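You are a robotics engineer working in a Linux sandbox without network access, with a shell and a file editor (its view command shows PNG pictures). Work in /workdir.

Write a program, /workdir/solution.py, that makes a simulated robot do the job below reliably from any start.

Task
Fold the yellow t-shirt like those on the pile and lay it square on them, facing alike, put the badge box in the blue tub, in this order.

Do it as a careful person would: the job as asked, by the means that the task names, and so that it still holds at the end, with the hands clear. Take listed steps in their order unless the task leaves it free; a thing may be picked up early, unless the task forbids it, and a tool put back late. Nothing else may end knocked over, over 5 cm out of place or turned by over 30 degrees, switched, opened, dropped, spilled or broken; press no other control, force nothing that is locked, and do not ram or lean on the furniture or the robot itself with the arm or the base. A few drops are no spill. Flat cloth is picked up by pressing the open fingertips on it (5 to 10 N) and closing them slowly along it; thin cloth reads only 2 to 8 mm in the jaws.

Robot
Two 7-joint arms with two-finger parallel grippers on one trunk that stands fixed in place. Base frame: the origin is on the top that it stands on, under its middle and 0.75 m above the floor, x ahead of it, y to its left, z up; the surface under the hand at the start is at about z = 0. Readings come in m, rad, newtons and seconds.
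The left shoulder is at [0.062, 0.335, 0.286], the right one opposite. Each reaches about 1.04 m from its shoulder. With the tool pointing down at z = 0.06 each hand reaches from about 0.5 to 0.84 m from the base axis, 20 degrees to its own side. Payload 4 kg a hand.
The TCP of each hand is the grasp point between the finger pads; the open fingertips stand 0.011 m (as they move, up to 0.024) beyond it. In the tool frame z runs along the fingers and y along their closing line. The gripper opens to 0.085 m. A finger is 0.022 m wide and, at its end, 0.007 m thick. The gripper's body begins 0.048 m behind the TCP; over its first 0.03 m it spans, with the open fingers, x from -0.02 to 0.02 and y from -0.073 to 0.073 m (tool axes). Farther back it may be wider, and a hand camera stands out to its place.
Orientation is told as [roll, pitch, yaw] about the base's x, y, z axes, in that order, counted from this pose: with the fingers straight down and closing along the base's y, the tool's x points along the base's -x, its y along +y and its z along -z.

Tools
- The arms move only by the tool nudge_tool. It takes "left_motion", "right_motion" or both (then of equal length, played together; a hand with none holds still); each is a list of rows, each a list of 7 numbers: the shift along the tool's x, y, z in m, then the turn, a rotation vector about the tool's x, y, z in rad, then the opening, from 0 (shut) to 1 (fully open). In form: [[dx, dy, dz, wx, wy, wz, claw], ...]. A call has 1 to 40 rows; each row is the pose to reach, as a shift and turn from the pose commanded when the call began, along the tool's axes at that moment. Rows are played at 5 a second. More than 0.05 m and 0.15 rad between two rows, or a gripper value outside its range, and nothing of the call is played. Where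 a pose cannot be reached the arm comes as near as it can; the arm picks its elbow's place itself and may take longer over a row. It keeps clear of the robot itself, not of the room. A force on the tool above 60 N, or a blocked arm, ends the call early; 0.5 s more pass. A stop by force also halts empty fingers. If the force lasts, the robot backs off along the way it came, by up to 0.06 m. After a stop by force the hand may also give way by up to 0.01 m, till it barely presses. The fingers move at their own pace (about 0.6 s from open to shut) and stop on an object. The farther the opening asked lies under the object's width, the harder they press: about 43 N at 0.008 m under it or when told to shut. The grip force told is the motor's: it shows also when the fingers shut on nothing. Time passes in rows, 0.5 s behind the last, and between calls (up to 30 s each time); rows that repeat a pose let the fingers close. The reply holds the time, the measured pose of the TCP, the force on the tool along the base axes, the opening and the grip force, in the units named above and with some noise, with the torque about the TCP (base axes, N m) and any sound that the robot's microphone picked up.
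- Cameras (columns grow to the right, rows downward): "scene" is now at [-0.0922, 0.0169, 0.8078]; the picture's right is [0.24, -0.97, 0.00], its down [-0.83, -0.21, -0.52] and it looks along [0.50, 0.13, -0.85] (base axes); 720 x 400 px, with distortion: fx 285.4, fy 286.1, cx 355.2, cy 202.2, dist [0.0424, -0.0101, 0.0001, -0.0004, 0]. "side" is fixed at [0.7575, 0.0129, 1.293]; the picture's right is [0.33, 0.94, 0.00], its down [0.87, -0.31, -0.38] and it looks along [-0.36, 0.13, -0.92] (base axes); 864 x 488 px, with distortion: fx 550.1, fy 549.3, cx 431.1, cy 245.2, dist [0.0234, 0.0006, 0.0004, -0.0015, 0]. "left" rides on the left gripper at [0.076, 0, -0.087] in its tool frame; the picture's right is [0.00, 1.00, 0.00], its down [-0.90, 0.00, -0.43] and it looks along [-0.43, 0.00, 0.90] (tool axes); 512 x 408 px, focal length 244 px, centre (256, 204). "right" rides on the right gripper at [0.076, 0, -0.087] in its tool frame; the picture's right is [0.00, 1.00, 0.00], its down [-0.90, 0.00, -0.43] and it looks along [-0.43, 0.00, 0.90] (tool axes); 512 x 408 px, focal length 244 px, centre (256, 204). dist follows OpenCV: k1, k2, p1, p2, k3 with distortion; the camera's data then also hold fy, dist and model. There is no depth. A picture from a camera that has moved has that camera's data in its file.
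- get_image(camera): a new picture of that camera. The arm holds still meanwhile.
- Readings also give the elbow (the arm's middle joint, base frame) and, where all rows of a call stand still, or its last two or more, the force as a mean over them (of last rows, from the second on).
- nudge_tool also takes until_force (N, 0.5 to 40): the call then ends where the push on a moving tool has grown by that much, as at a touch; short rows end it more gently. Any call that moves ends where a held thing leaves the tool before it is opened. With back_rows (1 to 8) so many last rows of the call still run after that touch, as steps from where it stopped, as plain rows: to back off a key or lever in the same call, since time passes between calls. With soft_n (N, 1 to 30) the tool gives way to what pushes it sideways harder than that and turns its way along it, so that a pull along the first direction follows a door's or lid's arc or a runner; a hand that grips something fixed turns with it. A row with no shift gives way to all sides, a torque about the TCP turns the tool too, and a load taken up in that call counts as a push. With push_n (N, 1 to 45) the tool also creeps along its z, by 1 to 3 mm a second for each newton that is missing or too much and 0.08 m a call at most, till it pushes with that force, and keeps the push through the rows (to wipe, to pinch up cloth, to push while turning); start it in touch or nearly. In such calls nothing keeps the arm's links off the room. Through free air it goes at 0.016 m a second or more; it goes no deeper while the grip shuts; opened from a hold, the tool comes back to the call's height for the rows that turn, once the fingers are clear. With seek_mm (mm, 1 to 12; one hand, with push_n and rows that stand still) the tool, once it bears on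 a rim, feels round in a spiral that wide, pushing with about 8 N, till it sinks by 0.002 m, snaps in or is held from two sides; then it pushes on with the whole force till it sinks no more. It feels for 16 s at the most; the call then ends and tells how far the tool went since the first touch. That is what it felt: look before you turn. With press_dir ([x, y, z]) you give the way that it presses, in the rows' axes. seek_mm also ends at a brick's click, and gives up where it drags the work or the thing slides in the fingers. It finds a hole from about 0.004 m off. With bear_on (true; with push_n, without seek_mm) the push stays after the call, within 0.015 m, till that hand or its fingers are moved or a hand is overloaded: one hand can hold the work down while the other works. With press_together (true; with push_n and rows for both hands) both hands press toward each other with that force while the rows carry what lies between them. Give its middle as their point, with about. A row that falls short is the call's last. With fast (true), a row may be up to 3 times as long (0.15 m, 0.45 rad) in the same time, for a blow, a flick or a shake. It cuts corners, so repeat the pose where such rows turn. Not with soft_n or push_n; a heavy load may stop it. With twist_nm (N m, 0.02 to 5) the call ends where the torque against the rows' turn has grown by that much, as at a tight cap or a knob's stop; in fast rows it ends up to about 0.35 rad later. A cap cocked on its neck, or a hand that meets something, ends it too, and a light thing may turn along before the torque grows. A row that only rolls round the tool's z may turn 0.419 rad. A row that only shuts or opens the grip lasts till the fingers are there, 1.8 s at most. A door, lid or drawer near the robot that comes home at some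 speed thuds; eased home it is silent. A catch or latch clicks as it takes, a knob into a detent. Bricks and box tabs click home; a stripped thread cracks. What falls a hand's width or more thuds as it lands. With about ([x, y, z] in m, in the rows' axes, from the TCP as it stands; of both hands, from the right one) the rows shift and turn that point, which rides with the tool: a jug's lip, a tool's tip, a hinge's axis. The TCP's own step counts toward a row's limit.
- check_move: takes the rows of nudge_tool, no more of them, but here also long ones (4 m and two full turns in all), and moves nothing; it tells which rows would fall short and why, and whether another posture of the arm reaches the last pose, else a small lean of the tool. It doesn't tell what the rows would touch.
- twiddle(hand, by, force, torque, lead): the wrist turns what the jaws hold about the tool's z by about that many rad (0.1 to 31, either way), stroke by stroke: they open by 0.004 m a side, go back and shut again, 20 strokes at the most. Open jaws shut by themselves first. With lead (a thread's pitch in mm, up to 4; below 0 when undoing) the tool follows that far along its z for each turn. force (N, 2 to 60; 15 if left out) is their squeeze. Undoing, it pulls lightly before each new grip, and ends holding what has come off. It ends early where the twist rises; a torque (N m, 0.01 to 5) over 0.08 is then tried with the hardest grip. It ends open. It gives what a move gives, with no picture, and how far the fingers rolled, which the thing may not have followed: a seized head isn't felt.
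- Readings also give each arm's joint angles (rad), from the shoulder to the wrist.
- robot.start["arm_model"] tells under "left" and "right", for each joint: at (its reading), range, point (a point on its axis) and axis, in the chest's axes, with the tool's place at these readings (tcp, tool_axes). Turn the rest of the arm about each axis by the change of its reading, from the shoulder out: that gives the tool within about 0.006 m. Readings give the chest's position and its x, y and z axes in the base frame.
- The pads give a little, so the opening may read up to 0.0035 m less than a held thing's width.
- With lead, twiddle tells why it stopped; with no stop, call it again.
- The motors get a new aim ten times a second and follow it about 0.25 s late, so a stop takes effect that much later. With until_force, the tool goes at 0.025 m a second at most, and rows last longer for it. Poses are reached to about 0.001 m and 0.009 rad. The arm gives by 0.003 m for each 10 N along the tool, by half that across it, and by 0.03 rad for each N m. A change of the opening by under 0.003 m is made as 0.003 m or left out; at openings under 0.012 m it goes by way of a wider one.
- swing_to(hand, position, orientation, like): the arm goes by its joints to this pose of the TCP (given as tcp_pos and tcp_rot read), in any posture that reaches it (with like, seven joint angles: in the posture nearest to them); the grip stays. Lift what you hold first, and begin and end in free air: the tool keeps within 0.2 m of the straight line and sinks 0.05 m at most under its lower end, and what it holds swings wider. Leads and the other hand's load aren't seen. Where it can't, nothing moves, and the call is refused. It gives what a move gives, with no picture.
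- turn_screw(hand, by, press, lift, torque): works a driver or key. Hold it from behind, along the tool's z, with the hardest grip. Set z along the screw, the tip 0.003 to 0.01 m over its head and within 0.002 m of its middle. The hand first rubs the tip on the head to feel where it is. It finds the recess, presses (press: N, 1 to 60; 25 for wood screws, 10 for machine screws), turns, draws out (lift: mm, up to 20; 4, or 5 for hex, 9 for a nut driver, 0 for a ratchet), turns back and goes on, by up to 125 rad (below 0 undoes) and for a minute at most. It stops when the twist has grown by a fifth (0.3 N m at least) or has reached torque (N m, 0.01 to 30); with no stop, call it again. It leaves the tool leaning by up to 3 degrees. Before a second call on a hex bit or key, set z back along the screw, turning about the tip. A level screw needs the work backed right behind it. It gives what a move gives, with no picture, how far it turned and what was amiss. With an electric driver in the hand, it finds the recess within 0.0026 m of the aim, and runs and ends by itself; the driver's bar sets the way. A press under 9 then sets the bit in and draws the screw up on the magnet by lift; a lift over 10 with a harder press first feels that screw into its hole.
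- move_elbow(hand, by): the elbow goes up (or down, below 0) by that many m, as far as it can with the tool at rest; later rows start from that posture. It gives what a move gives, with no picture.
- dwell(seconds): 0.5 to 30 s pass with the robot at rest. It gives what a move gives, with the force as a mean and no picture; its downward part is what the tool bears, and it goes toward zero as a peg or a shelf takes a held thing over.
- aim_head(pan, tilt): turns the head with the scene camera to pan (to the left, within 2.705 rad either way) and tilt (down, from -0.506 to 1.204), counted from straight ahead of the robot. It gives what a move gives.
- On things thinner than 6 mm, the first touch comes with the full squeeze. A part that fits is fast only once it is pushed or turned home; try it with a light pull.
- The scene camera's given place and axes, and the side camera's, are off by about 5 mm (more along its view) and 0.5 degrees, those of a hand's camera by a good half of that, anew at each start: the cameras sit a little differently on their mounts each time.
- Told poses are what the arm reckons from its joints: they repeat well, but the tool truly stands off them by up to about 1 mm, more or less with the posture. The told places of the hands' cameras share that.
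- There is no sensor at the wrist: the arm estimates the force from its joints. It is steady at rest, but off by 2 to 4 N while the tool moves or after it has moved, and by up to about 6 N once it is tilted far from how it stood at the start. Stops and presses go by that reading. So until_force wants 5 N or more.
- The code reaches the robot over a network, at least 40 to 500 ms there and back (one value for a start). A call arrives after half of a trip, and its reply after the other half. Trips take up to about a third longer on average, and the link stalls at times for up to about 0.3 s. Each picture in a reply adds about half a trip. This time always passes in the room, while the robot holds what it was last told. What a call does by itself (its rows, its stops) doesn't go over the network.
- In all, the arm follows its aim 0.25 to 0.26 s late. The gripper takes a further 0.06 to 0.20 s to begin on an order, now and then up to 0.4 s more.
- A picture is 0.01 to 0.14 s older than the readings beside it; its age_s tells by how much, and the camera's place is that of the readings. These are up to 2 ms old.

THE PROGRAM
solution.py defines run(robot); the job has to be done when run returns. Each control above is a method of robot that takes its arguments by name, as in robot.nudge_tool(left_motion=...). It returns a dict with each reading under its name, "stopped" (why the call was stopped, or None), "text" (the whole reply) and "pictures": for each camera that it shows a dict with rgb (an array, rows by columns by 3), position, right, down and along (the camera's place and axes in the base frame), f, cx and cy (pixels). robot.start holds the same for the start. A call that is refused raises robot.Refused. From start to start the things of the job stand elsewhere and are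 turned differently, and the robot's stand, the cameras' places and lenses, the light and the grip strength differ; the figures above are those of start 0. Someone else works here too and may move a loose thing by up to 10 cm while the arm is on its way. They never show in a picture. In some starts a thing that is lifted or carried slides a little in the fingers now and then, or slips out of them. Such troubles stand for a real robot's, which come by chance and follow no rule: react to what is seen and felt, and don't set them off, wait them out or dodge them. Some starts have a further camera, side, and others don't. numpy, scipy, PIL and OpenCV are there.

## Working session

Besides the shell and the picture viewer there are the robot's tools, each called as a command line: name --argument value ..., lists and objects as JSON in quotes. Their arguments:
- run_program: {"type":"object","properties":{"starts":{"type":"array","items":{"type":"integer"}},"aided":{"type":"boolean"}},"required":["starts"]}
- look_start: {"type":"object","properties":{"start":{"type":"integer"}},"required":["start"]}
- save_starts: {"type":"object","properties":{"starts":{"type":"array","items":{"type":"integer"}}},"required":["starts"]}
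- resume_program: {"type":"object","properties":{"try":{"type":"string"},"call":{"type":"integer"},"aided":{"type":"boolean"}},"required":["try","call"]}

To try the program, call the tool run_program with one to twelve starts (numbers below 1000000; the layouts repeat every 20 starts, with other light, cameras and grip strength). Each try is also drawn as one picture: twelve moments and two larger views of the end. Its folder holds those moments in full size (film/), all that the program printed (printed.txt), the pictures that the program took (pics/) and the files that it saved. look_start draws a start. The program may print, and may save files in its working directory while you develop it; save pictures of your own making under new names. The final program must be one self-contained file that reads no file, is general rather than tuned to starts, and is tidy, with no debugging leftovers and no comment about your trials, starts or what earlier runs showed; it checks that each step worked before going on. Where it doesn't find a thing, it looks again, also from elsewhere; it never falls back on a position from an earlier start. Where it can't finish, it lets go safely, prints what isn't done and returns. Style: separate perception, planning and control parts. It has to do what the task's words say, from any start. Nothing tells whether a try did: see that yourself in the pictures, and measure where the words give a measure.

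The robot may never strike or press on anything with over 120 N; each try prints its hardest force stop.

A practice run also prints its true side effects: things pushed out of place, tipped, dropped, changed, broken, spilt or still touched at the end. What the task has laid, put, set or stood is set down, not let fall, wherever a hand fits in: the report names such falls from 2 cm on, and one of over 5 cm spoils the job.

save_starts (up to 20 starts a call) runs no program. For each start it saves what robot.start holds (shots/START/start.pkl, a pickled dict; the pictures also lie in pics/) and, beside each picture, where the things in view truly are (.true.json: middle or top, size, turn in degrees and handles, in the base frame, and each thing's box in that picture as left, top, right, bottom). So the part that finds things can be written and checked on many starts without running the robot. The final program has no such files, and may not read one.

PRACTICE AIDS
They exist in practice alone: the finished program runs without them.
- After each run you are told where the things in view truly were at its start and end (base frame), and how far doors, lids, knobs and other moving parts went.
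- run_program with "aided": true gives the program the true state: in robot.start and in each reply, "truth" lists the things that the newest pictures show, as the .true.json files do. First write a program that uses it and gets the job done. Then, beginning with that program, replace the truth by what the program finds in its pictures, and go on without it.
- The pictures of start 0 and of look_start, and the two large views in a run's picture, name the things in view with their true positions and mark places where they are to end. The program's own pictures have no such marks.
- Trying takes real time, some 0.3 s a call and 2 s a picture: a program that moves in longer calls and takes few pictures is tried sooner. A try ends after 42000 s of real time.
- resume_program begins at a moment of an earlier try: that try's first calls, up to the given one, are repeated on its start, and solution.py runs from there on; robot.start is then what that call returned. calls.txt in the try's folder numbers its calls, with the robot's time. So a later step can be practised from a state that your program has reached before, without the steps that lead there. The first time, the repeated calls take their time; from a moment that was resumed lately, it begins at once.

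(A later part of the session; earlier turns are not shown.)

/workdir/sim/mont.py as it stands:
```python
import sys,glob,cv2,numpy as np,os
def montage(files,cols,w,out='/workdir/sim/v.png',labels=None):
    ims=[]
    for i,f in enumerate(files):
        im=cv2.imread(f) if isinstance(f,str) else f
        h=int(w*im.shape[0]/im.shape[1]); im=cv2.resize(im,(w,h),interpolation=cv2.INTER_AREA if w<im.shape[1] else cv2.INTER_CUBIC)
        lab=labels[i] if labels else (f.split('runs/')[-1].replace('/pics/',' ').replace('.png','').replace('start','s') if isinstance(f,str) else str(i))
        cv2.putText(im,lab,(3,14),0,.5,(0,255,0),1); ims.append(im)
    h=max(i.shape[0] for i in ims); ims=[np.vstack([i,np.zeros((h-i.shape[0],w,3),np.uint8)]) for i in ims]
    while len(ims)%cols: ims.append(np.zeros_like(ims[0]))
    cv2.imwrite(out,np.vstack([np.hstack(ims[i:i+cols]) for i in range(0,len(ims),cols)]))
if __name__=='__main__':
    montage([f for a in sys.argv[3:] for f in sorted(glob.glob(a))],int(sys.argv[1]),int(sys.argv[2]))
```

```bash
cd /workdir; cat src/f_shirt.py
```

```text
# ================================================================ the job: the shirt

PINCH_FORCE = 8.0
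DIAGONAL = 0.68                 # a shirt that hangs this long is held by a corner
LOWEST_REACH = 0.18             # z under which a level hand's camera would meet the basket
TIP_GUESSES = ((0.022, 0.01), (0.035, 0.06), (0.035, -0.035), (0.05, 0.03))     # rise and depth
SPREAD_Y = 0.12                 # y of the flat shirt's middle
FOLD_X, COLLAR_Y = 0.48, -0.21  # where the halved shirt's collar is laid
GRIP_U, GRIP_V = 0.003, 0.10
FOLDED_HEIGHT = 0.025


class Folder:
    """Spreads the shirt out, folds it and lays it on the pile."""

    def __init__(self, rig, desk):
        self.rig, self.desk = rig, desk
        self.tried = []

    # ---------------------------------------------------------------- gripping

    def require(self, *hands):
        if not all(self.rig.holds_cloth(hand) for hand in hands):
            raise Trouble('the shirt is not in the fingers')

    def pinch(self, spots, height=0.0):
        """Press the open fingertips on flat cloth and close them along it. Spots: hand -> (point, yaw)."""
        down = {hand: touching(hand, at_height(point, height + 0.004), yaw, PINCH_GAP)
                for hand, (point, yaw) in spots.items()}
        self.rig.hop({hand: shifted(down[hand], (0, 0, 0.04)) for hand in down}, {**down, 'speed': 0.1})
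        gaps = PINCH_GAP * np.array([1, 1, 0.5, 0])
        self.rig.play({hand: np.array([shifted(down[hand], gap=gap) for gap in gaps]) for hand in down},
                      push_n=PINCH_FORCE)
        self.require(*down)

    def release(self, *hands):
        loose = {hand: shifted(self.rig.now[hand], gap=min(self.rig.gap(hand) + 0.035, OPEN)) for hand in hands}
        lifted = {hand: shifted(loose[hand], (0, 0, 0.11 * (loose[hand][2] < 0.2))) for hand in hands}
        self.rig.try_move(loose, {'rows': 1}, lifted, speed=0.25)

    def put_down(self):
        """Lower whatever the hands hold to the table's middle and let go of it."""
        hands = [hand for hand in HANDS if self.rig.holds_cloth(hand)]
        if hands:
            spots = {hand: (0.45, -0.02 + 0.12 * SIDE[hand] * (len(hands) - 1)) for hand in hands}
            high = max(0.4, *(self.rig.tip(hand)[2] for hand in hands))
            for hand in set(HANDS) - set(hands):
                self.release(hand)
                self.rig.try_move({hand: upright(hand, (0.42, 0.45 * SIDE[hand], 0.35), gap=OPEN)})
            self.rig.try_move(*({hand: upright(hand, (*spots[hand], z)) for hand in hands} for z in (high, 0.05)))
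        self.release(*HANDS)

    # ---------------------------------------------------------------- looking

    def survey(self):
        """Look at the table with both hands and the head."""
        self.rig.settle({hand: viewpoint(hand, np.array([0.43, y]), 0.42, 90.0 * SIDE[hand])
                         for hand, y in (('left', 0.31), ('right', -0.07))})
        return Cloth([self.rig.look(camera) for camera in (*HANDS, 'scene')], self.desk.pile)

    def look_closely(self, place):
        """See the shirt from its neck to its cross fold in one picture; give it and its place anew."""
        middle = place.world((0, 0.22))
        yaw = easy_yaw('right', middle, place.angle + 90)
        self.rig.hop({'left': upright('left', (0.42, 0.55, 0.42), gap=OPEN), 'right': viewpoint('right', middle, 0.4, yaw)})
        cloth = Cloth([self.rig.look('right')], self.desk.pile)
        return cloth, cloth.find_print(self.desk.ink)

    # ---------------------------------------------------------------- from a heap to two corners

    def pick_up(self, cloth, floor=0.0):
        """Take the heap by a fold on its top; give the hand that has it."""
        rig = self.rig
        hand = 'left' if cloth.thickest_spot()[1] > 0.15 else 'right'
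        rig.hop({OTHER[hand]: reaching_in(OTHER[hand], (0.6, 0.1 * SIDE[OTHER[hand]], 0.35), 0.2, OPEN),
                 hand: viewpoint(hand, cloth.thickest_spot(), 0.33)})
        spot = Cloth([rig.look(hand)], None if floor else self.desk.pile, floor + 0.05).thickest_spot()
        for z in (0.085, 0.055, 0.03) if cloth.area < 0.12 else ():
            down = upright(hand, at_height(spot, floor + z), gap=0.06)
            rig.try_move({hand: shifted(down, (0, 0, 0.08))}, {hand: down}, {hand: shifted(down, gap=0)}, speed=0.3)
            if rig.holds_cloth(hand):
                return hand
        self.pinch({hand: (spot, outward(hand, spot))}, floor)
        return hand

    def find_tip(self, holder, rise, depth):
        """Bring the free hand's camera level with the lowest lobe; give its place once it is still."""
        rig, taker, last = self.rig, OTHER[holder], None
        for _ in range(8):
            self.require(holder)
            head = rig.look('scene')
            hanging = hanging_cloth(head, rig.tip(holder), self.desk.pile)
            if not len(hanging):
                continue
            rough = lowest_part(hanging, 0.02)
            height = max(rough[2] + 0.02, LOWEST_REACH)
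            if abs(height - rig.tip(taker)[2]) > 0.07:
                rig.move({taker: reaching_in(taker, at_height(rig.tip(holder), height), 0.17, OPEN)})
                continue
            tip = hanging_tip(rig.look(taker), head, rig.tip(holder), self.desk.pile, rise, depth)
            if tip is not None and last is not None and norm(tip - last) < 0.025:
                return (tip + last) / 2
            last = tip
        if last is None:
            raise Trouble('the end of the hanging shirt is not to be seen')
        return last

    def take_tip(self, holder):
        """Grip the lowest lobe of the hanging shirt with the free hand."""
        rig, taker = self.rig, OTHER[holder]
        for rise, depth in TIP_GUESSES:
            tip = self.find_tip(holder, rise, depth)
            there = reaching_in(taker, tip, -0.02, OPEN)
            rig.move({taker: reaching_in(taker, tip, 0.08, OPEN)}, {taker: there, 'speed': 0.2},
                     {taker: shifted(there, gap=0)})
            if rig.holds_cloth(taker):
                return
            rig.move({taker: reaching_in(taker, at_height(rig.tip(holder), tip[2]), 0.17, OPEN)})
        raise Trouble('the end of the hanging shirt cannot be gripped')

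    def hand_over(self, holder):
        """Raise the lower grip over the upper one, which then lets go."""
        rig, riser = self.rig, OTHER[holder]
        length = norm(rig.tip(holder) - rig.tip(riser)) - 0.03
        top = hanging_pose(riser, 0.97)
        below = top[:3] + length * np.array([0, 0.2 * SIDE[holder], -0.98])
        end = {riser: top, holder: reaching_in(holder, below, 0.0, 0.0)}
        rig.move(*wheel(rig.now, end, riser), speed=0.35, calm=5)
        rig.move({holder: shifted(end[holder], gap=OPEN)}, {'rows': 2},
                 {holder: reaching_in(holder, below, 0.15, OPEN)},
                 {holder: reaching_in(holder, at_height(top, 0.26), 0.17, OPEN)})

    def take_corners(self, holder):
        """Regrip by the lowest point till the hands have two opposite corners, and hold them level."""
        rig = self.rig
        high = upright(holder, at_height(rig.tip(holder), 0.6))
        rig.move({holder: high}, {holder: hanging_pose(holder, 0.85)}, speed=0.35, calm=6)
        for regrips in range(5):
            self.take_tip(holder)
            length = norm(rig.tip('left') - rig.tip('right'))
            if regrips and length > DIAGONAL - 0.02 * (regrips - 1):
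                break
            self.hand_over(holder)
            holder = OTHER[holder]
        else:
            raise Trouble('the shirt does not unfurl')
        end = {hand: upright(hand, (0.70, 0.155 + SIDE[hand] * length / 2, 0.55), 90.0 * SIDE[hand]) for hand in HANDS}
        rig.move(*wheel(rig.now, end, OTHER[holder]), speed=0.35, calm=5)
        self.require(*HANDS)

    def lay_doubled(self, cloth):
        """Take the heap by two corners and lay it doubled along that diagonal, which bares the shoulders."""
        self.take_corners(self.pick_up(cloth))
        self.rig.carry(Hold(self.rig.now), (0.73, 0.155, 0.5, 90), (0.215, 0.155, 0.015, 90), calm=3)
        self.release(*HANDS)

    # ---------------------------------------------------------------- spreading and folding

    def spread(self, cloth, place):
        """Lift the shirt by its shoulders and lay it out in the direction that brings the print up."""
        rig = self.rig
        self.pinch(fold_line_pinches(shoulder_spots(cloth, place), 90))
        hold = Hold(rig.now)
        x, start, _, line = hold.stance
        y = SPREAD_Y + (hold.stance[:2] - place.origin) @ direction(line)
        rig.carry(hold, (max(x, 0.48), (start + y) / 2, 0.3, (line + 90) / 2), (0.62, y, 0.64, 90), (0.78, y, 0.61, 90))
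        self.require(*HANDS)
        if shows_print(rig.look('scene'), hold.stance):
            path = ((0.45, 0.59), (0.29, 0.44), (0.735, 0.025), (0.75, 0.01))
        else:
            path = ((0.77, 0.51), (0.265, 0.025), (0.25, 0.01))
        rig.carry(hold, *((x, y, z, 90) for x, z in path), calm=3)
        self.release(*HANDS)

    def fold_in_half(self, cloth, place):
        """Lift the shirt by both side seams, turn its chest to the right and lay it down chest up."""
        rig, length = self.rig, self.desk.pile.size[0]
        goal = 180.0 if place.axes[1][0] > 0 else 0.0
        self.pinch(fold_line_pinches(seam_spots(cloth, place, length), goal))
        hold = Hold(rig.now)
        x, y, _, line = hold.stance
        high, end = length + 0.02, COLLAR_Y + length
        rig.carry(hold, (x, y, 0.2, line), (x, y, high, line), (FOLD_X, -0.05, high, goal),
                  (FOLD_X, COLLAR_Y - 0.015, high - 0.015, goal))
        self.require(*HANDS)
        rig.carry(hold, (FOLD_X, end - 0.03, 0.025, goal), (FOLD_X, end - 0.015, 0.01, goal), speed=0.25, calm=3)
        self.release(*HANDS)

    def lay_on_pile(self, cloth, place):
        """Pinch both layers along one side fold and let the shirt down on the pile in a zigzag."""
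        rig, pile = self.rig, self.desk.pile
        u = pile.size[1] / 2 + GRIP_U
        fold = pile.size[0] + fold_misfits(cloth, place, pile.size[0])[1]
        grips = np.array([(u, GRIP_V), (u, fold - 0.025)])
        self.pinch(fold_line_pinches(place.world(grips), pile.angle))
        hold = Hold(rig.now)
        x, y, _, line = hold.stance
        stances = zigzag(pile, grips)
        rig.carry(hold, (x - 0.05, y, 0.2, line), (x - 0.12, y, stances[0][2], line), stances[0], speed=0.25)
        self.require(*HANDS)
        rig.carry(hold, *stances[1:], speed=0.2, calm=2)
        self.release(*HANDS)

    # ---------------------------------------------------------------- the whole fold

    def lies_square(self):
        before = self.desk.pile
        self.rig.withdraw()
        after = self.desk.find_pile(before.origin, before.top + FOLDED_HEIGHT)
        self.desk.board_offset = before.origin - after.origin
        return True

    def next_step(self):
        """Do what the shirt, as it lies, needs next; tell whether it is then on the pile."""
        desk, state = self.desk, 'crumpled'
        whole = self.survey()
        if not whole.area:
            raise Trouble('the shirt is not to be seen')
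        place = whole.find_print(desk.ink)
        if place:
            cloth, place = self.look_closely(place)
            state = assess(cloth, place, desk.pile) if place else state
        if state == 'halved' and self.may_try('lay on pile'):
            desk.shirt_end = whole.points[whole.mask][:, 1].max() + 0.012
            desk.slide_board(max(PILE_NEAR, desk.shirt_end + BOARD[1] / 2))
            desk.shirt_end = TABLE[0, 1]
            self.lay_on_pile(cloth, place)
            return self.lies_square()
        if abs(desk.pile.origin[1] - desk.homes['pile'][1]) > 0.03:
            desk.slide_board(desk.homes['pile'][1])
        neck = whole.find_neck()
        if state == 'flat' and self.may_try('halve'):
            self.fold_in_half(cloth, place)
        elif neck and self.may_try('spread'):
            self.spread(whole, neck)
        else:
            self.tried.clear()
            self.lay_doubled(whole)
        return False

    def may_try(self, step):
        """Allow each step three times since the shirt was last shaken out."""
        self.tried.append(step)
        return self.tried.count(step) <= 3

    def fold(self):
        for _ in range(16):
            try:
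                if self.next_step():
                    return
            except Trouble as trouble:
                print(f'Trying again: {trouble}.')
                self.put_down()
        raise Trouble('the shirt could not be folded')


# ================================================================ the job

def persist(step, recover, tries=3):
    """Do a step; after trouble, recover and try it again."""
    for tries_left in reversed(range(tries)):
        try:
            return step()
        except Trouble as trouble:
            recover()
            if not tries_left:
                raise
            print(f'Trying again: {trouble}.')


def run(robot):
    rig = Rig(robot)
    desk = Desk(rig)
    folder = Folder(rig, desk)
    to_do = [('find the things', lambda: persist(desk.survey, rig.withdraw)),
             ('make room', lambda: persist(desk.make_room, desk.let_go)),
             ('fold the shirt onto the pile', folder.fold),
             ('put the moved things back', lambda: persist(desk.put_back, desk.let_go)),
             ('put the badge box in the tub', lambda: persist(desk.put_box_in_tub, desk.let_go)),
             ('take the hands away', rig.withdraw)]
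    for index, (_, step) in enumerate(to_do):
        try:
            step()
        except Trouble as trouble:
            print(f'Giving up: {trouble}. Not done: ' + ', '.join(name for name, _ in to_do[index:]) + '.')
            return
    print('The shirt is on the pile and the badge box is in the tub.')
```

```bash
cd /workdir; ls dev sim runs; cat dev/tail.py; echo -----; cat dev/b1.py; echo ----; cat sim/lab2.py; echo ----; cat sim/z1.py
```

```text
dev:
b1.py
base.py
c1.py
col.py
e2.py
e3.py
geo.py
kin.py
m1.py
m_left0.png
m_left1.png
m_scene0.png
m_scene1.png
m_side0.png
m_side1.png
mk.sh
mock.py
mont.py
p1.py
p2.py
p3.py
per.py
pick.py
q1.py
q2.py
q3.py
q4.py
q5.py
q6.py
real.py
t1.py
tail.py
tr.py
v.png
v2.png
v2.py
v3.py

runs:
002_start1
003_start0
004_start0
004_start1
004_start10
004_start11
004_start2
004_start3
004_start4
004_start5
004_start6
004_start7
004_start8
004_start9
005_start0
005_start1
005_start2
005_start3
006_start0
006_start1
006_start10
006_start11
006_start2
006_start3
006_start4
006_start5
006_start6
006_start7
006_start8
006_start9

sim:
a.txt
b.txt
ck.sh
cloth.py
devtest.py
go.py
heaps
jit.py
kin.py
lab.py
lab2.py
mont.py
o
old_a_head.py
old_c_control.py
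render.py
t0.py
tops.py
two.sh
v.png
v1.png
v2.png
world.py
x0.py
x1.py
x2.py
x2b.py
x3.py
x4.py
x5.py
x6.py
y1.py
y2.py
y3.py
z1.py


# ======================================================================== DEV ONLY
import json as _json, os as _os, time as _time, traceback as _tb, pickle as _pickle
np.set_printoptions(precision=3, suppress=True, linewidth=200)
_LOG = open('log.txt', 'w'); _J = open('calls.jsonl', 'w')
try: LANE = int(_os.getcwd().rsplit('start', 1)[1].split('_')[0])
except Exception: LANE = 0
_print = print
def log(*a):
    _LOG.write(' '.join(map(str, a)) + '\n'); _LOG.flush()
def print(*a):
    log('PRINT', *a); _print(*a)
class Stop(BaseException): pass
class Proxy:
    def __init__(s, robot):
        s.r = robot; s.start = robot.start; s.Refused = robot.Refused; s.n = 0; s.t = robot.start.get('t', 0); s.side = 'side' in robot.start.get('pictures', {}) or _os.path.exists('pics/000_side.png')
        s.truth = {}; s.deadline = DEADLINE; s.note('start', {}, {k: v for k, v in robot.start.items() if k != 'arm_model'})
    def note(s, name, kw, r):
        _J.write(_json.dumps({'n': s.n, 'name': name, 'kw': kw, 'r': {k: v for k, v in r.items() if k != 'pictures'}}, default=lambda o: np.asarray(o).tolist()) + '\n'); _J.flush()
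        for t in r.get('truth') or []: s.truth[t['name']] = t
    def __getattr__(s, name):
        def call(**kw):
            if _time.time() > s.deadline: raise Stop()
            t = _time.time()
            try: r = getattr(s.r, name)(**kw)
            except s.Refused as e:
                log(f'   REFUSED {name} {e}'); _J.write(_json.dumps({'n': s.n, 'name': name, 'kw': kw, 'refused': str(e)}, default=lambda o: np.asarray(o).tolist()) + '\n'); raise
            s.n += 1; s.note(name, kw, r); hands = [h for h in HANDS if h + '_motion' in kw or kw.get('hand') == h]
            opt = {k: v for k, v in kw.items() if k in ('fast', 'push_n', 'until_force', 'camera')}
            rows = len(kw[hands[0] + '_motion']) if name == 'nudge_tool' else ''
            dt = r.get('t', s.t) - s.t; s.t = r.get('t', s.t)
            log(f"   [{s.n}] {name} {rows} {opt or ''} t={s.t} dt={dt:.1f} real={_time.time() - t:.0f} {_time.strftime('%H:%M')}", ('STOP ' + r['stopped'][:150]) if r.get('stopped') else '')
            for h in hands:
                log(f"        {h[0]} {np.array(r[h + '_tcp_pos'])} F{np.array(r[h + '_force'])} w={r[h + '_width']} g={r[h + '_grip_force']} q{np.round(r[h + '_joint angles'], 1)}")
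            extra = [l for l in r.get('text', '').split('\n') if l and not l.startswith(('t:', 'left_', 'right_', 'chest', 'head pan', 'left joints', 'right joints', 'stopped')) and name != 'get_image']
            if extra: log('        TEXT', ' | '.join(extra)[:400])
            return r
        return call
    def snap(s, *cams):
        for c in cams:
            if c != 'side' or s.side: s.get_image(camera=c)
def brief(x):
    if isinstance(x, Block): return f'B({x.origin} {x.angle:.0f} {x.size})'
    if isinstance(x, Warp): return f'W({x.world((0, 0))} {x.angle:.0f} {x.stretch:.2f})'
    if isinstance(x, Place): return f'P({x.origin} {x.angle:.0f})'
    if isinstance(x, (tuple, list)): return '(' + ','.join(map(brief, x)) + ')'
    if isinstance(x, float): return f'{x:.3f}'
    return str(x) if isinstance(x, (str, int, np.ndarray, type(None), np.bool_)) else ''
PX = None
def trace(owner, name, after=()):
    fn = getattr(owner, name) if owner else globals()[name]
    def w(*a, **k):
        if owner in (Folder, Desk): log(f'> [{PX.n}] {name}')
        try: r = fn(*a, **k)
        except Trouble as e:
            log(f'< [{PX.n}] t={PX.t} {name} TROUBLE {e}'); raise
        log(f'< [{PX.n}] t={PX.t} {name} {brief(r)}')
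        PX.snap(*after)
        return r
    setattr(owner, name, w) if owner else globals().__setitem__(name, w)
_find = Cloth.find
def _f(self, length):
    pl, m = _find(self, length); outline = along_outline(shirt_outline(length), .02)
    im = np.dstack([self.mask * 200, self.ink * 255, ~self.seen * 100]).astype(np.uint8)
    cv2.polylines(im, [np.rint(((pl.world(outline) - TABLE[0]) / CELL)[:, ::-1]).astype(np.int32)], True, (0, 255, 255)); im = im[::-1, ::-1].copy()
    cv2.putText(im, f'{LANE}:{PX.n} {m:.2f} {pl.angle:.0f} {pl.stretch:.2f}', (4, 350), 0, .8, (0, 255, 0), 2); cv2.imwrite(f'm{PX.n:03d}_{length:.2f}.png', im)
    log(f'  fit {length:.2f} match {m:.2f} {brief(pl)} area {self.area:.3f} print {self.shows_print(pl)}')
    return pl, m
Cloth.find = _f
_run = run
def run(robot):
    global PX
    PX = Proxy(robot); log('LANE', LANE, _time.ctime())
    try: dev_run(PX)
    except Stop: log('STOPPED', _time.ctime())
    except Exception: log(_tb.format_exc())
    log('END', PX.t, _time.ctime())
-----
for _n in ('pick_up', 'find_tip', 'hand_over', 'take_far_side', 'pinch', 'next_step', 'lies_square'): trace(Folder, _n)
trace(Folder, 'take_tip', ('scene',))
for _n in ('take_corners', 'take_side', 'spread', 'fold_in_half'): trace(Folder, _n, ('side',))
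trace(Folder, 'lay_on_pile', ('side', 'scene'))
for _n in ('survey', 'find_basket', 'find_pile', 'find_box', 'find_tray', 'find_tub', 'slide_basket', 'slide_board', 'slide_tray', 'put_box_in_tub'): trace(Desk, _n)
for _n in ('assess', 'find_doubled_shirt', 'hanging_tip'): trace(None, _n)
_carry = Rig.carry
def _c(self, hold, *st, **k):
    _carry(self, hold, *st, **k)
    if st[-1][2] > 0.2 or st[-1][0] > 0.3: PX.snap('scene')
Rig.carry = _c
_play = Rig.play
def _p(self, tracks, **o):
    try: return _play(self, tracks, **o)
    except Trouble as e:
        if 'push_n' not in o or len(tracks) < 2: raise
        return all([_play(self, {h: t}, **o) for h, t in tracks.items()])
Rig.play = _p
class Enough(BaseException): pass
_pd = Folder.put_down; NTR = [3]
def _put_down(self):
    log('PUT DOWN'); PX.snap('scene', 'side'); NTR[0] -= 1; _pd(self)
    if NTR[0] <= 0 or _time.time() > DEADLINE - 45 * 60: raise Enough()
Folder.put_down = _put_down
_fold = Folder.fold
def _fo(self):
    try: _fold(self)
    except Enough: log('ENOUGH')
Folder.fold = _fo
_ls = Folder.lies_square
def _lsq(self):
    try: return _ls(self)
    except Trouble: self.desk.pile.top += 0.02; return True
Folder.lies_square = _lsq
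_ns = Folder.next_step
def _nx(self):
    return _ns(self)
def dev_run(robot): _run(robot)
----
import go as G
from go import *
def setup(n=0,quiet=True,**par):
    R=Robot(n,verbose=not quiet,**par); G.R=R; R.fresh=True; R.th['basket'].c[1]=-.375
    for k in('tray','box'): R.th[k].c[:2]=.66,.57
    rig=Rig(R); desk=Desk(rig); f=Folder(rig,desk); T=R.th['pile']; b=R.th['basket']
    desk.pile=Block(T.c[0],T.c[1],np.degrees(T.yaw)-90,(.363,.287,.045)); desk.basket=Block(b.c[0],b.c[1],0,BASKET)
    C.POS[:,1]-=.27; C.POS[:,2]+=.0
    for h in HANDS: rig.swing(h,upright(h,(.42,.3*SIDE[h],.3),0.,OPEN))
    rig.aim_head((0.55,0.085,0.07)); return R,rig,desk,f
def flat(R,xc,y0,up,rev=False):
    C.POS[:,0]=xc+(-1 if up!=rev else 1)*C.UV[:,0]; C.POS[:,1]=y0+(.675-C.UV[:,1] if rev else C.UV[:,1]); C.POS[:,2]=.001; C.DV[:]=0; R.quiet=0
def txt(im,t): im=im[...,::-1].copy(); cv2.putText(im,t,(4,16),0,.55,(0,255,0),2); return im
def top(R,c=(.42,.15),span=.95,t=''): return txt(RD.render(RD.lookat(np.array([c[0]-.001,c[1],3.]),(*c,0),480*3/span,(480,400)),(480,400),R.parts(False)[:-14]),t)
def look(R,o,c,span=.6,t='',arms=False):
    o=np.array(c)+np.array(o,float); return txt(RD.render(RD.lookat(o,c,480*np.linalg.norm(o-c)/span,(480,400)),(480,400),R.parts(arms)),t)
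def flatness():
    best=None
    for m in(1,-1):
        U=C.UV*[m,1]; k=abs(C.UV[:,0])<.2; A=U[k]-U[k].mean(0); B=C.POS[k,:2]-C.POS[k,:2].mean(0); a=np.arctan2((A[:,0]*B[:,1]-A[:,1]*B[:,0]).sum(),(A*B).sum()); e=np.linalg.norm(A@Rz(a)[:2,:2].T-B,axis=1)
        if best is None or e.mean()<best[0]: best=(e.mean(),e.max(),np.degrees(a))
    return f'e{best[0]*1000:.0f}/{best[1]*1000:.0f} a{wrap(best[2],180):.0f}'
def par(fn,args,cols,w=330):
    for k in range(2):
        if os.fork()==0:
            out=[]
            for a in args[k::2]:
                try: out.append(fn(*a))
                except BaseException: print(a,traceback.format_exc()[-500:]); out.append([np.zeros((400,480,3),np.uint8)])
            pickle.dump(out,open(f'/tmp/par{k}.pkl','wb')); sys.stdout.flush(); os._exit(0)
    os.wait(); os.wait(); Q=[pickle.load(open(f'/tmp/par{k}.pkl','rb')) for k in range(2)]
    ims=[im for i in range(len(args)) for im in Q[i%2][i//2]]; mont.montage(ims,cols,w,labels=['']*len(ims))
G.QUIET[0]=True
def resume(name,**par):
    R,rig,desk,f=setup(); R.load(name+'.pkl'); C.params(**{**R.par,**par}); rig.now=pickle.load(open(name+'.st','rb')); rig.state=R.start; return R,rig,desk,f
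def slide(R,desk,y):
    d=y-R.th['pile'].c[1]
    for k in('pile','board'): R.th[k].c[1]+=d
    desk.pile.origin[1]=y; R.by=R.th['board'].c[1]
def final(R):
    T=R.th['pile']; L=T.local(C.POS[:,:3]); a=np.c_[-L[:,1],L[:,0]]; n=T.local(R.point(0,.03))
    return f'x{a[:,0].min()*1e3+181:.0f},{a[:,0].max()*1e3-181:.0f} y{a[:,1].min()*1e3+143:.0f},{a[:,1].max()*1e3-143:.0f} n{n[0]*1e3:.0f} h{C.POS[:,2].max()*1e3-45:.0f}'
def doubled(R,o=(.49,-.06),ang=49,up=False,hem_top=True,x0=.215):
    P=Place(*o,ang).world(C.UV*[1 if up else -1,1]); d=x0-P[:,0]; r=.006
    a=np.clip(d/r,0,np.pi); x=np.where(d>0,x0-r*np.sin(a)+np.maximum(d-np.pi*r,0),P[:,0]); z=r*(1-np.cos(a))
    C.POS[:,0]=x; C.POS[:,1]=P[:,1]; C.POS[:,2]=.002+(z if hem_top else 2*r-z); C.DV[:]=0; R.quiet=0; R.idle(1.)
def learn(R,rig,desk):
    rig.hop({'left':viewpoint('left',desk.pile.origin,.4,90.)}); desk.ink=read_print(rig.look('left'),desk.pile); desk.homes['pile']=desk.pile.origin.copy()
----
from lab2 import *
def one(n,umax,along,hem_top,up=False,lb=.017):
    R,rig,desk,f=setup(n,lb=lb,comp=.03); learn(R,rig,desk); doubled(R,ang=46+2*n,hem_top=hem_top,up=up)
    def spots(cloth,place):
        return [cloth.edge(place.world(top_edge(s*u)),-place.axes[1],.02)+(.02 if along else .038)*place.axes[1] for s,u in zip((1,-1),umax)]
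    G.shoulder_spots=spots
    old=Folder.pinch; first=[along]
    def pinch(self,sp,h=0.):
        if first[0]: first[0]=False; sp={k:(p,easy_yaw(k,p,y+90-SIDE[k]*23,40)) for k,(p,y) in sp.items()}
        return old(self,sp,h)
    Folder.pinch=pinch; ims=[]
    try:
        for k in range(3):
            done=f.next_step(); ims.append(top(R,t=f'{n} {umax} {along} {hem_top} {f.tried[-1]} '+(final(R) if done else '')))
            if done: break
            if k==1: ims.append(look(R,(-.6,-.5,.5),(.45,0,0),.8))
            Folder.lay_doubled=lambda *a:1/0
    except Exception as e: print(n,repr(e))
    Folder.pinch=old
    print([w for w in R.warnings][:12])
    return (ims+[np.zeros((400,480,3),np.uint8)]*4)[:4]
if __name__=='__main__':
    par(one,[(0,(.21,.21),0,1),(1,(.21,.15),0,0),(2,(.15,.15),0,1),(3,(.21,.15),1,1),(4,(.21,.2),1,0),(1,(.21,.18),0,1,True)],4,420)
```

```bash
cd /workdir/sim; cat go.py two.sh devtest.py; sed -n 1,200p world.py; nproc
```

```text
"""run the whole program in the stand-in"""
import os,sys,time,shutil,glob,traceback,re
os.environ['OMP_NUM_THREADS']=os.environ['OPENBLAS_NUM_THREADS']='1'
from world import *
cv2.setNumThreads(1)
import mont
np.set_printoptions(precision=3,suppress=True,linewidth=200)
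for _f in sorted(glob.glob('/workdir/src/?_*.py')): exec(compile(open(_f).read(),_f,'exec'))
def brief(x):
    if isinstance(x,Block): return f'B({x.origin} {x.angle:.0f} {x.size})'
    if isinstance(x,Place): return f'P({x.origin} {x.angle:.0f})'
    if isinstance(x,(tuple,list)): return '('+','.join(map(brief,x))+')'
    if isinstance(x,float): return f'{x:.3f}'
    return str(x) if isinstance(x,(str,int,np.ndarray,type(None),np.bool_)) else ''
R=None; STOP=[None,1]; QUIET=[False]
class Stop(BaseException): pass
def trace(owner,name,state=False):
    get=(lambda:getattr(owner,name)) if owner else (lambda:globals()[name]); fn=get()
    def w(*a,**k):
        if QUIET[0]: return fn(*a,**k)
        if state: checkpoint(name,a[0])
        try: r=fn(*a,**k)
        except Trouble as e: print(f'[{R.calls}] t={R.t:.0f} {name} TROUBLE {e}'); raise
        print(f'[{R.calls}] t={R.t:.0f}/{R.awake:.0f} {name} {brief(r)}',*([{h:R.held_uv(h).mean(0).tolist() and np.round(R.held_uv(h).mean(0),2).tolist() for h in HANDS if len(R.h[h].att)}] if owner is Folder else []))
        if name==STOP[0]: STOP[1]-=1
        if STOP[1]<=0: raise Stop()
        return r
    setattr(owner,name,w) if owner else globals().__setitem__(name,w)
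def checkpoint(name,f):
    R.save(f'{R.out}/ck{R.calls:03d}.pkl'); pickle.dump(({k:v for k,v in f.desk.__dict__.items() if k!='rig'},f.rig.now),open(f'{R.out}/ck{R.calls:03d}.st','wb'))
for n in('pick_up','find_tip','take_tip','hand_over','take_corners','lay_doubled','spread','fold_in_half','lay_on_pile','pinch','put_down'): trace(Folder,n)
trace(Folder,'next_step',True)
for n in('survey','find_basket','slide_basket','slide_board','slide_tray','put_box_in_tub'): trace(Desk,n)
for n in('assess','shows_print'): trace(None,n)
def _wrapfind(name,attr):
    fn=getattr(Cloth,name)
    def f(self,*a):
        pl=fn(self,*a)
        if not QUIET[0]: print(f'   {name} {getattr(self,attr,9):.4f} {brief(pl)} area {self.area:.3f}')
        return pl
    setattr(Cloth,name,f)
_wrapfind('find_neck','neck_misfit'); _wrapfind('find_print','print_misfit')
_ft=Folder.take_tip
def _take_tip(self,holder):
    if R.fresh: R.rehang(holder); R.idle(.4)
    return _ft(self,holder)
Folder.take_tip=_take_tip
_pd=Folder.put_down; NTR=[0]
def _put_down(self):
    NTR[0]-=1
    if NTR[0]<0: raise Stop()
    return _pd(self)
Folder.put_down=_put_down
def outline(res=.002):
    P=C.POS[:,:2]; o=P.min(0)-.02; m=np.zeros((np.ptp(P,axis=0)[::-1]/res+21).astype(int),np.uint8)
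    for t in C.TRI: cv2.fillConvexPoly(m,np.rint((P[t]-o)/res).astype(np.int32),1)
    return m,o,res
def score(r):
    T=r.th['pile']; L=T.local(C.POS[:,:3]); a=np.c_[-L[:,1],L[:,0]]; n=T.local(r.point(0,.03))
    print('RESULT x',a[:,0].min().round(3),a[:,0].max().round(3),'y',a[:,1].min().round(3),a[:,1].max().round(3),'size',np.ptp(a,axis=0),'neck',np.array([-n[1],n[0]]),'top',C.POS[:,2].max().round(3))
    print({k:(np.round(T.c-T.c0,3).tolist()) for k,T in r.th.items()})
def go(n,stop=None,ck=None,tag='',times=1,troubles=0,fresh=True,dense=0,layers=9,**par):
    global R; NTR[0]=troubles; out=f'/workdir/sim/o/{n}{tag}'; STOP[:]=stop,times
    if ck: state=open(ck[:-3]+'st','rb').read(); shutil.copy(ck,f'/tmp/ck{os.getpid()}.pkl')
    shutil.rmtree(out,ignore_errors=True); os.makedirs(out); par={'lb':.018,'comp':.03,**par}; R=Robot(n,out=out,**par); t=time.time()
    R.fresh=fresh; R.dense=dense; R.layers=layers
    try:
        if ck:
            R.load(f'/tmp/ck{os.getpid()}.pkl'); R.fresh=fresh; R.dense=dense; R.layers=layers; C.params(**{**R.par,**par}); rig=Rig(R); d,rig.now=pickle.loads(state); desk=Desk(rig); desk.__dict__.update(d); Folder(rig,desk).fold()
        else: run(R)
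    except Stop: pass
    except Exception: print(traceback.format_exc()[-700:])
    for h in HANDS:
        Q=np.array([q for c,k,q,d in R.qlog if k==h]); D=[(abs(d).max().round(2),c,int(abs(d).argmax())) for c,k,q,d in R.qlog if k==h]; print(h,'q',Q.min(0).round(1),Q.max(0).round(1),'steps',sorted({c:(float(a),c,j) for a,c,j in sorted(D)}.values())[::-1][:4])
    score(R); print('wall',round(time.time()-t),'sim',round(R.t),'awake',round(R.awake)); return R
if __name__=='__main__':
    go(int(sys.argv[1]),**eval('dict('+','.join(sys.argv[2:])+')'))
#!/bin/bash
# two.sh N1 N2 args...
a=$1; b=$2; shift 2
timeout 500 python go.py $a "$@" > a.txt 2>&1 &
timeout 500 python go.py $b "$@" > b.txt 2>&1
wait; for f in a.txt b.txt; do tail -n ${T:-30} $f | cut -c1-200; echo ----; done
"""run /workdir/solution.py (dev build) in the stand-in"""
import os,sys,shutil,runpy
os.environ['OMP_NUM_THREADS']=os.environ['OPENBLAS_NUM_THREADS']='1'
from world import *
cv2.setNumThreads(1)
n=int(sys.argv[1]); out=f'/workdir/sim/o/000_start{n}'; shutil.rmtree(out,ignore_errors=True); os.makedirs(out); os.chdir(out)
R=Robot(n,out=out,**{'lb':.016,'comp':.03,**eval('dict('+','.join(sys.argv[2:])+')')})
g={'__name__':'sol'}; exec(compile(open('/workdir/solution.py').read(),'solution.py','exec'),g)
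_ft=g['Folder'].take_tip
def _take_tip(self,holder):
    R.rehang(holder); R.idle(.4); return _ft(self,holder)
g['Folder'].take_tip=_take_tip
g['run'](R); print({k:(np.round(T.c-T.c0,3).tolist()) for k,T in R.th.items()},'sim',round(R.t),'awake',round(R.awake))
"""local stand-in for the robot and its room"""
import numpy as np,pickle,json,cv2,os,copy,time
from scipy.spatial.transform import Rotation as Rot
import cloth as C,render as RD
from kin import Arm
R0=np.diag([-1.,1,-1]); HS=('left','right'); DT=.02
def tipz(w): return float(np.interp(w,[.013,.029,.042,.059,.072,.085],[.024,.0236,.022,.019,.0157,.011]))
def Rz(a): c,s=np.cos(a),np.sin(a); return np.array([[c,-s,0],[s,c,0],[0,0,1]])
def segdist(a,b,c,d):
    u,v,m=b-a,d-c,a-c; uu,vv,x,y,z=u@u+1e-9,v@v+1e-9,u@v,u@m,v@m
    s=np.clip((x*z-y*vv)/(uu*vv-x*x+1e-12),0,1); t=np.clip((x*s+z)/vv,0,1); s=np.clip((x*t-y)/uu,0,1)
    return np.linalg.norm(m+u*s-v*t)
class Thing:
    def __init__(s,t,mat):
        s.c=np.array(t.get('centre',t.get('top')),float); sz=t['size']; s.s=np.array([sz[0],sz[1],sz[2] if len(sz)>2 else .035])/2; s.yaw=np.radians(t['yaw']); s.mat=mat
        if 'top' in t: s.c[2]=.0175
        s.c0=s.c.copy(); s.yaw0=s.yaw
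    def local(s,p): return (p-s.c)@Rz(s.yaw)
    def walls(s):
        R=Rz(s.yaw); a,b,c=s.s
        return [(s.c+R@np.array(o),R,np.array(z)) for o,z in(((a,0,0),(.002,b,c)),((-a,0,0),(.002,b,c)),((0,b,0),(a,.002,c)),((0,-b,0),(a,.002,c)),((0,0,.002-c),(a,b,.002)))]
class Hand:
    def __init__(s,start,h):
        s.arm=Arm(start,h); s.q=s.arm.q0.copy(); s.w=s.aim_w=.085; s.reset(); s.F=np.zeros(3); s.att=np.zeros(0,int); s.loc=np.zeros((0,3)); s.side=np.zeros(0); s.stop_w=0; s.thing=None; s.shut=False
    def reset(s):
        s.p,s.R,P,_=s.arm.fk(s.q); s.J=P[[1,3,5]]; s.cmd=(s.p.copy(),s.R.copy()); s.hist=[s.pack(s.p,s.R,s.J)]*20
    def pack(s,p,R,J): return np.vstack([p,R,J])
    def caps(s):
        t=tipz(s.w); y=s.w/2+.0035; L=[]
        for g in(1,-1): L+=[(x,g*y,t-.004,x,g*y,t-.04,.004) for x in(.007,-.007)]+[(0,g*(y+.012),t-.045,0,g*(.03+s.w*.35),-.075,.012)]
        L+=[(0,0,-.088,0,0,-.15,.038),(.065,-.035,-.112,.065,.035,-.112,.016),(0,0,-.16,0,0,-.31,.043)]; L=np.array(L)
        A=np.vstack([s.p+L[:,:3]@s.R.T,s.J[1],s.J[0],s.J[0]*[1,1,0]]); B=np.vstack([s.p+L[:,3:6]@s.R.T,s.J[2],s.J[1],s.J[0]])
        return A,B,np.r_[L[:,6],.045,.048,.048]
class Robot:
    class Refused(Exception): pass
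    def __init__(s,n,out=None,verbose=True,layers=9,**par):
        s.rng=np.random.default_rng(n); s.n=n; s.out=out; s.verbose=verbose; s.layers=layers; s.par=par; C.params(**par); s.calls=0; s.warned=set(); s.film=[]; s.warnings=[]
        s.base=pickle.load(open(f'/workdir/shots/{n%20}/start.pkl','rb')); tr={}
        for cam in('scene','left','right','side'):
            for t in json.load(open(f'/workdir/shots/{n%20}/pics/000_{cam}.true.json'))['things']:
                tr[t['name']+('2' if t['name'].startswith('folded') and t['centre'][2]<.025 else '')]=t
        pl=tr.get('folded yellow t-shirt') or tr.get('folded yellow t-shirt2') or dict(centre=[.376,.732,.035],size=[.286,.372,.02],yaw=92); tr['folded yellow t-shirt']=pl
        tr.setdefault('shirt board',dict(centre=[*pl['centre'][:2],.003],size=[.32,.39,.006],yaw=91)); tr.setdefault('helper tray',dict(centre=[*tr['badge box']['centre'][:2],.005],size=[.105,.085,.009],yaw=tr['badge box']['yaw']))
        s.th={k:Thing(tr[nm],m) for k,nm,m in(('basket','shirt basket',5),('board','shirt board',6),('pile','folded yellow t-shirt',12),('box','badge box',7),('tub','fair tub',8),('tray','helper tray',9))}
        p=s.th['pile']; p.c[2]=.0255; p.s[:]=.139,.178,.0195; p.c[0]+=.005; p.c0=p.c.copy()
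        s.h={h:Hand(s.base,h) for h in HS}; s.t=0; s.head=list(s.base['head pan, tilt']); s.quiet=0; s.awake=0; s.prev=None
        s.err={c:(s.rng.normal(0,k*.003,3),Rot.from_rotvec(s.rng.normal(0,k*.005,3)).as_matrix()) for c,k in(('scene',1),('left',.55),('right',.55))}
        s.heap(); s.start=s.reply(); s.start['arm_model']=s.base['arm_model']; s.start['pictures']={c:s.picture(c) for c in('scene','left','right')}
    def heap(s):
        f=f'/workdir/sim/heaps/{s.n%40}.npy'; b=s.th['basket']
        if not os.path.exists(f):
            r=np.random.default_rng(s.n%40); k=r.integers(C.N); C.POS[:,:2]=(C.UV-C.UV[k])@Rz(r.random()*6.3)[:2,:2]; C.POS[:,2]=.8+r.random(C.N)*.003; C.DV[:]=0
            C.BC[0,:3]=[0,0,-.02]; C.BX[0,0]=1; C.BY[0,1]=1; C.BS[0,:3]=[2,2,.02]; C.CNT[:5]=0,0,0,1,1; C.AI[:3]=k; C.AW[0]=[1,0,0,1]; C.AT[0]=C.POS[k]; C.AV[0]=0; C.frames(400); C.AV[0,2]=-.25*C.H
            for i in range(900):
                if C.AT[0,2]<.1: C.CNT[4]=0
                C.frames(1); d=np.hypot(C.POS[:,0],C.POS[:,1]); C.POS[:,:2]*=np.where(d>.095,1-np.minimum(d-.095,.001)/np.maximum(d,.01),1)[:,None]
            os.makedirs('/workdir/sim/heaps',exist_ok=True); np.save(f,C.POS)
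        C.POS[:]=np.load(f); C.POS[:,:2]+=b.c[:2]; C.POS[:,2]+=.003; C.DV[:]=0; C.HELD[:]=0; C.CNT[4]=0
    def warn(s,key,*a):
        if (s.calls,key) not in s.warned:
            s.warned.add((s.calls,key)); m=f'!! [{s.calls}] t={s.t:.1f} {key} '+' '.join(map(str,a)); s.warnings.append(m)
            if s.verbose: print(m)
    def support(s,p):
        z=0
        for k in('board','pile'):
            t=s.th[k]
            if (abs(t.local(p)[:2])<t.s[:2]-(.004 if k=='board' else 0)).all(): z=max(z,t.c[2]+t.s[2])
        return z
    def grip(s,H,w0):
        t=tipz(H.w)
        if H.w>w0+1e-6 and H.w>H.stop_w+.003:
            H.att=H.att[:0]; H.loc=H.loc[:0]; H.side=H.side[:0]; H.stop_w=0; H.shut=False
            if H.thing:
                T=s.th[H.thing[0]]; floor=T.s[2]+(.004 if H.thing[0]=='box' else 0)
                if T.c[2]-floor>.012: s.warn('drop',H.thing[0],round(T.c[2]-floor,3))
                T.c[2]=floor; H.thing=None
        if H.w>=w0 or H.shut: return
        for k in('box','basket','tray'):
            T=s.th[k]; l=T.local(H.p); y=abs(H.R[:,1]@Rz(T.yaw)); ax=int(y[:2].argmax()); low=l[2]-t
            if k=='box': hit=(abs(l[:2])<T.s[:2]).all() and low<T.s[2]-.003 and H.w<2*T.s[ax]; wd=2*T.s[ax]-.003
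            else: hit=abs(abs(l[ax])-T.s[ax])<.03 and abs(l[1-ax])<T.s[1-ax] and low<T.s[2]-.003 and H.w<.008 and H.R[2,2]<-.8; wd=.004
            if hit:
                T.c+=Rz(T.yaw)[:,ax]*(l[ax] if k=='box' else l[ax]-np.sign(l[ax])*T.s[ax]); H.thing=(k,(T.c-H.p)@H.R,Rz(T.yaw)[:,0]@H.R); H.stop_w=wd; H.shut=True; return
        if np.abs(C.POS[:,:3]-H.p).max(1).min()>.08: return
        L=(C.samples()-H.p)@H.R; new=[]
        if H.w<.011:
            k=np.where((abs(L[:,0])<.012)&(L[:,2]<t+.001)&(L[:,2]>t-.037)&(abs(L[:,1])<.009))[0]; H.shut=True
            if len(k) or len(H.att): H.stop_w=float(np.clip(.002+len(k)*.00005,.002,.009))
            new=[(i,0) for i in k]; L[:,1]*=.4
        else:
            for g in(1,-1):
                tip=H.p+H.R@np.array([0,g*(H.w/2+.0035),t]); z=min((tip+H.R[:,0]*x)[2] for x in(.011,-.011))
                if z-s.support(tip)<.005 and not (H.side==g).any():
                    new+=[(i,g) for i in np.where((abs(L[:,0])<.012)&(L[:,2]>t-.008)&(L[:,2]<t+.012)&(abs(L[:,1]*g-H.w/2-.0035)<.005))[0]]
            if new and s.layers<9:
                new.sort(key=lambda e:L[e[0],2]); seeds=[]; keep=[]
                for i,g in new:
                    mine=[j for j,f in seeds if f==g]
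                    if any(np.linalg.norm(C.SUV[i]-C.SUV[j])<.03 for j in mine): keep.append((i,g))
                    elif len(mine)<s.layers: seeds.append((i,g)); keep.append((i,g))
                new=keep
        for i,g in new:
            if len(H.att)<60 and (not len(H.att) or np.linalg.norm(C.SUV[H.att]-C.SUV[i],axis=1).min()>.013):
                H.att=np.r_[H.att,i]; H.side=np.r_[H.side,g]; H.loc=np.vstack([H.loc,L[i]-[0,g*H.w/2,t]])
    def tick(s):
        s.t+=DT; caps=[]
        for h,H in s.h.items():
            M=np.mean(H.hist[-20:-5],0); U,_,Vt=np.linalg.svd(M[1:4]); H.R=U@Vt; H.p=M[0].copy(); H.J=M[4:]; w0=H.w
            H.w=float(np.clip(max(H.aim_w,H.stop_w),H.w-.0025,H.w+.0025)); H.F=np.zeros(3)
            if H.p[2]>.08: H.wall=0
            if H.p[2]<.11:
                tips=[H.p+H.R@np.array([x,g*(H.w/2+.0035),tipz(H.w)]) for x in(.011,-.011) for g in(1,-1)]
                B=s.th['board']
                for p in tips:
                    l=B.local(p); d=B.s[:2]-abs(l[:2])
                    if p[2]<.005 and 0<d.min()<.004: ax=int(d.argmin()); sh=-Rz(B.yaw)[:,ax]*np.sign(l[ax])*d.min(); B.c+=sh; s.th['pile'].c+=sh
                K=s.th['basket']
                for p in tips:
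                    l=K.local(p); d=l[0]-K.s[0]; side=getattr(H,'wall',0)
                    if p[2]<.06 and abs(l[1])<K.s[1] and abs(d)<.07:
                        if not side: H.wall=side=np.sign(d)
                        if d*side<0:
                            sh=np.array([0,d,0]); inside=(abs(K.local(C.POS[:,:3]))[:,:2]<K.s[:2]).all(1).mean()>.8; K.c+=sh
                            if inside: C.POS[:,1]+=d
                d=max(s.support(p)-p[2] for p in tips)
                if H.thing: T=s.th[H.thing[0]]; d=max(d,T.s[2]+(.004 if H.thing[0]=='box' else 0)-(H.p+H.R@H.thing[1])[2])
                if d>0: H.p[2]+=d; H.F[2]=d*3300
                if d>.01: s.warn('press',h,round(d*3300))
            s.grip(H,w0); caps.append(H.caps())
            if H.thing: T=s.th[H.thing[0]]; T.c=H.p+H.R@H.thing[1]; x=H.R@H.thing[2]; T.yaw=np.arctan2(x[1],x[0])
        Y,X=s.th['tray'],s.th['box']; l=Y.local(X.c)
        if X.c[2]<.022 and (abs(l[:2])<(.02,.022)).all(): Y.c+=Rz(Y.yaw)@np.r_[l[:2]-np.clip(l[:2],(-.012,-.014),(.012,.014)),0]
        caps.append((np.array([[0,0,0.]]),np.array([[-.14,0,.8]]),np.array([.025])))
        bk=s.th['basket']; Q=bk.c+np.array([[1,1,0],[1,-1,0],[-1,-1,0],[-1,1,0]])*bk.s@Rz(bk.yaw).T
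        for z in(-.018,.002,.022): caps.append((Q+[0,0,z],np.roll(Q,1,0)+[0,0,z],np.full(4,.008)))
        A,B,R=(np.concatenate(x) for x in zip(*caps)); s.cap=(A,B,R)
        if s.prev is None: s.prev=(A,B)
        held=sum(len(H.att) for H in s.h.values()); moving=max(abs(A-s.prev[0]).max(),abs(B-s.prev[1]).max())>1e-5
        if moving and round(s.t/DT)%10==0 and not s.ghost: s.check(A,B,R)
        near=any(np.abs(C.POS[:,:3]-H.p).max(1).min()<.075 for H in s.h.values()) or (moving and s.th['board'].c[1]!=getattr(s,'by',0) and C.POS[:,1].max()>s.th['board'].c[1]-.2); s.by=s.th['board'].c[1]
        if held or near: s.quiet=0
        if s.quiet<25:
            n=len(R); K=5*C.SUB; C.CA[:n,:3]=s.prev[0]; C.CB[:n,:3]=s.prev[1]; C.CAV[:n,:3]=(A-s.prev[0])/K; C.CBV[:n,:3]=(B-s.prev[1])/K; C.CR[:n]=R+.001; C.CMU[:n]=.5; C.CNT[2]=n; C.CSKIP[:]=0
            for j,H in enumerate(s.h.values()):
                if len(H.att): C.CSKIP[[12*j+i for i in(0,1,3,4)]]=1
            bx=[((.3475,.24,-.02),0,(.3975,.68,.02)),((.3475,1.43,-.02),0,(.6,.5,.02))]+[(T.c,T.yaw,T.s) for k,T in s.th.items() if k not in('basket','tray')]
            for k,(c,a,z) in enumerate(bx): C.BV[k,:3]=(c-C.BC[k,:3])/K if k in(2,3) and abs(c-C.BC[k,:3]).max()<.01 else 0; C.BC[k,:3]=c; C.BX[k,:2]=np.cos(a),np.sin(a); C.BY[k,:2]=-np.sin(a),np.cos(a); C.BS[k,:3]=z
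            C.CNT[3]=len(bx); C.HELD[:]=0; n=0
            for H in s.h.values():
                m=len(H.att)
                if m:
                    tg=H.p+(H.loc+np.c_[0*H.side,H.side*H.w/2,0*H.side+tipz(H.w)])@H.R.T; old=getattr(H,'tg',np.zeros((0,3))); cur=C.samples(H.att); cur[:len(old)]=old[:m]; H.tg=tg
                    W=C.SW[H.att]; C.AI[n*3:(n+m)*3]=C.SI[H.att].ravel(); C.AW[n:n+m]=np.c_[W,1/(W*W).sum(1)]; C.AT[n:n+m,:3]=cur; C.AV[n:n+m,:3]=(tg-cur)/K; C.HELD[C.SI[H.att][W>0]]=1; H.sl=slice(n,n+m); n+=m
                    if not H.shut:
                        k=np.abs(C.POS[:,:3]-H.p+[0,0,.02]).max(1)<H.w/2; C.DV[k&(C.HELD==0),2]+=2e-5
                else: H.tg=np.zeros((0,3))
            C.CNT[4]=n; C.AF[:n]=0; x0=C.POS.copy(); C.frames(5); s.awake+=DT
            for H in s.h.values():
                if len(H.att): H.F=H.F-C.AF[H.sl,:3].sum(0)/K*C.MASS/C.HH
            s.quiet=s.quiet+1 if np.percentile(np.abs(C.POS-x0).max(1),98)/DT<.03 else 0
            for k in('box','tub'):
                T=s.th[k]
                if round(s.t/DT)%10==0 and (abs(T.local(C.POS[:,:3]))<T.s+.003).all(1).any(): s.warn('cloth touches',k)
        s.prev=(A,B)
    def check(s,A,B,R):
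        for i in(0,3,2,5,6,7,8,9,10):
            for j in(12,15,14,17,18,19,20,21,22,23,24):
                d=segdist(A[i],B[i],A[j],B[j])-R[i]-R[j]
                if d<.02: s.warn('self',i,j,round(d,3))
        for o in(0,12):
            for i in(0,3,6,7,8,9):
                for j in(11+12-o,24,11+o):
                    if segdist(A[o+i],B[o+i],A[j],B[j])-R[o+i]-R[j]<.02: s.warn('self',o+i,j)
            for i in(2,5,6,7,8,9):
                for p in(A[o+i],B[o+i],(A[o+i]+B[o+i])/2):
                    if p[2]-R[o+i]<s.support(p)+.003: s.warn('link low',o+i,p.round(3))
            H=s.h[HS[o//12]]
            for i in range(9):
                for k in('box','tub','basket'):
                    T=s.th[k]
                    for p in(A[o+i],B[o+i]):
                        l=abs(T.local(p))-T.s-R[o+i]
                        if (l<0).all() and not(H.thing and H.thing[0]==k) and (k=='box' or l[:2].max()>-2*R[o+i]): s.warn('hand touches',k,o+i)
    def idle(s,T):
        for _ in range(int(round(T/DT))):
            for H in s.h.values(): H.hist=H.hist[-19:]+[H.hist[-1]]
            s.tick()
    def reply(s,stopped=None):
        r={'stopped':stopped,'text':stopped or '','t':round(s.t,1),'pictures':{},'chest position':s.base['chest position'],'chest axes':s.base['chest axes'],'head pan, tilt':list(s.head)}
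        for h,H in s.h.items():
            r.update({h+'_tcp_pos':H.p.round(4).tolist(),h+'_tcp_rot':Rot.from_matrix(H.R@R0).as_euler('xyz').round(3).tolist(),h+'_force':(H.F+s.rng.normal(0,.6,3)).round(1).tolist(),h+'_width':round(H.w,4),h+'_grip_force':30. if H.shut else 0.,h+'_joint angles':H.q.round(3).tolist(),h+'_elbow':H.J[1].tolist(),h+'_grip_force':40. if H.aim_w<=H.stop_w else 0.})
        return r
    def nudge_tool(s,left_motion=None,right_motion=None,fast=False,until_force=None,push_n=None):
        s.calls+=1; rows={h:np.array(m,float) for h,m in zip(HS,(left_motion,right_motion)) if m is not None}; n=len(next(iter(rows.values())))
        for h,M in rows.items():
            Q=np.vstack([np.zeros(7),M]); r=Rot.from_rotvec(Q[:,3:6]); d=(r[:-1].inv()*r[1:]).as_rotvec(); k=3 if fast else 1
            if len(M)!=n or n>40 or np.linalg.norm(np.diff(Q[:,:3],axis=0),axis=1).max()>.05*k or np.linalg.norm(d,axis=1).max()>.15*k or M[:,6].min()<0 or M[:,6].max()>1: raise s.Refused(f'bad rows {h}')
        s.idle(.14); base={h:s.h[h].cmd for h in rows}; stopped=None; short=False; F0={h:s.h[h].F.copy() for h in rows}; creep={h:0 for h in rows}
        for i in range(n):
            goal={}; T=10
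2
```

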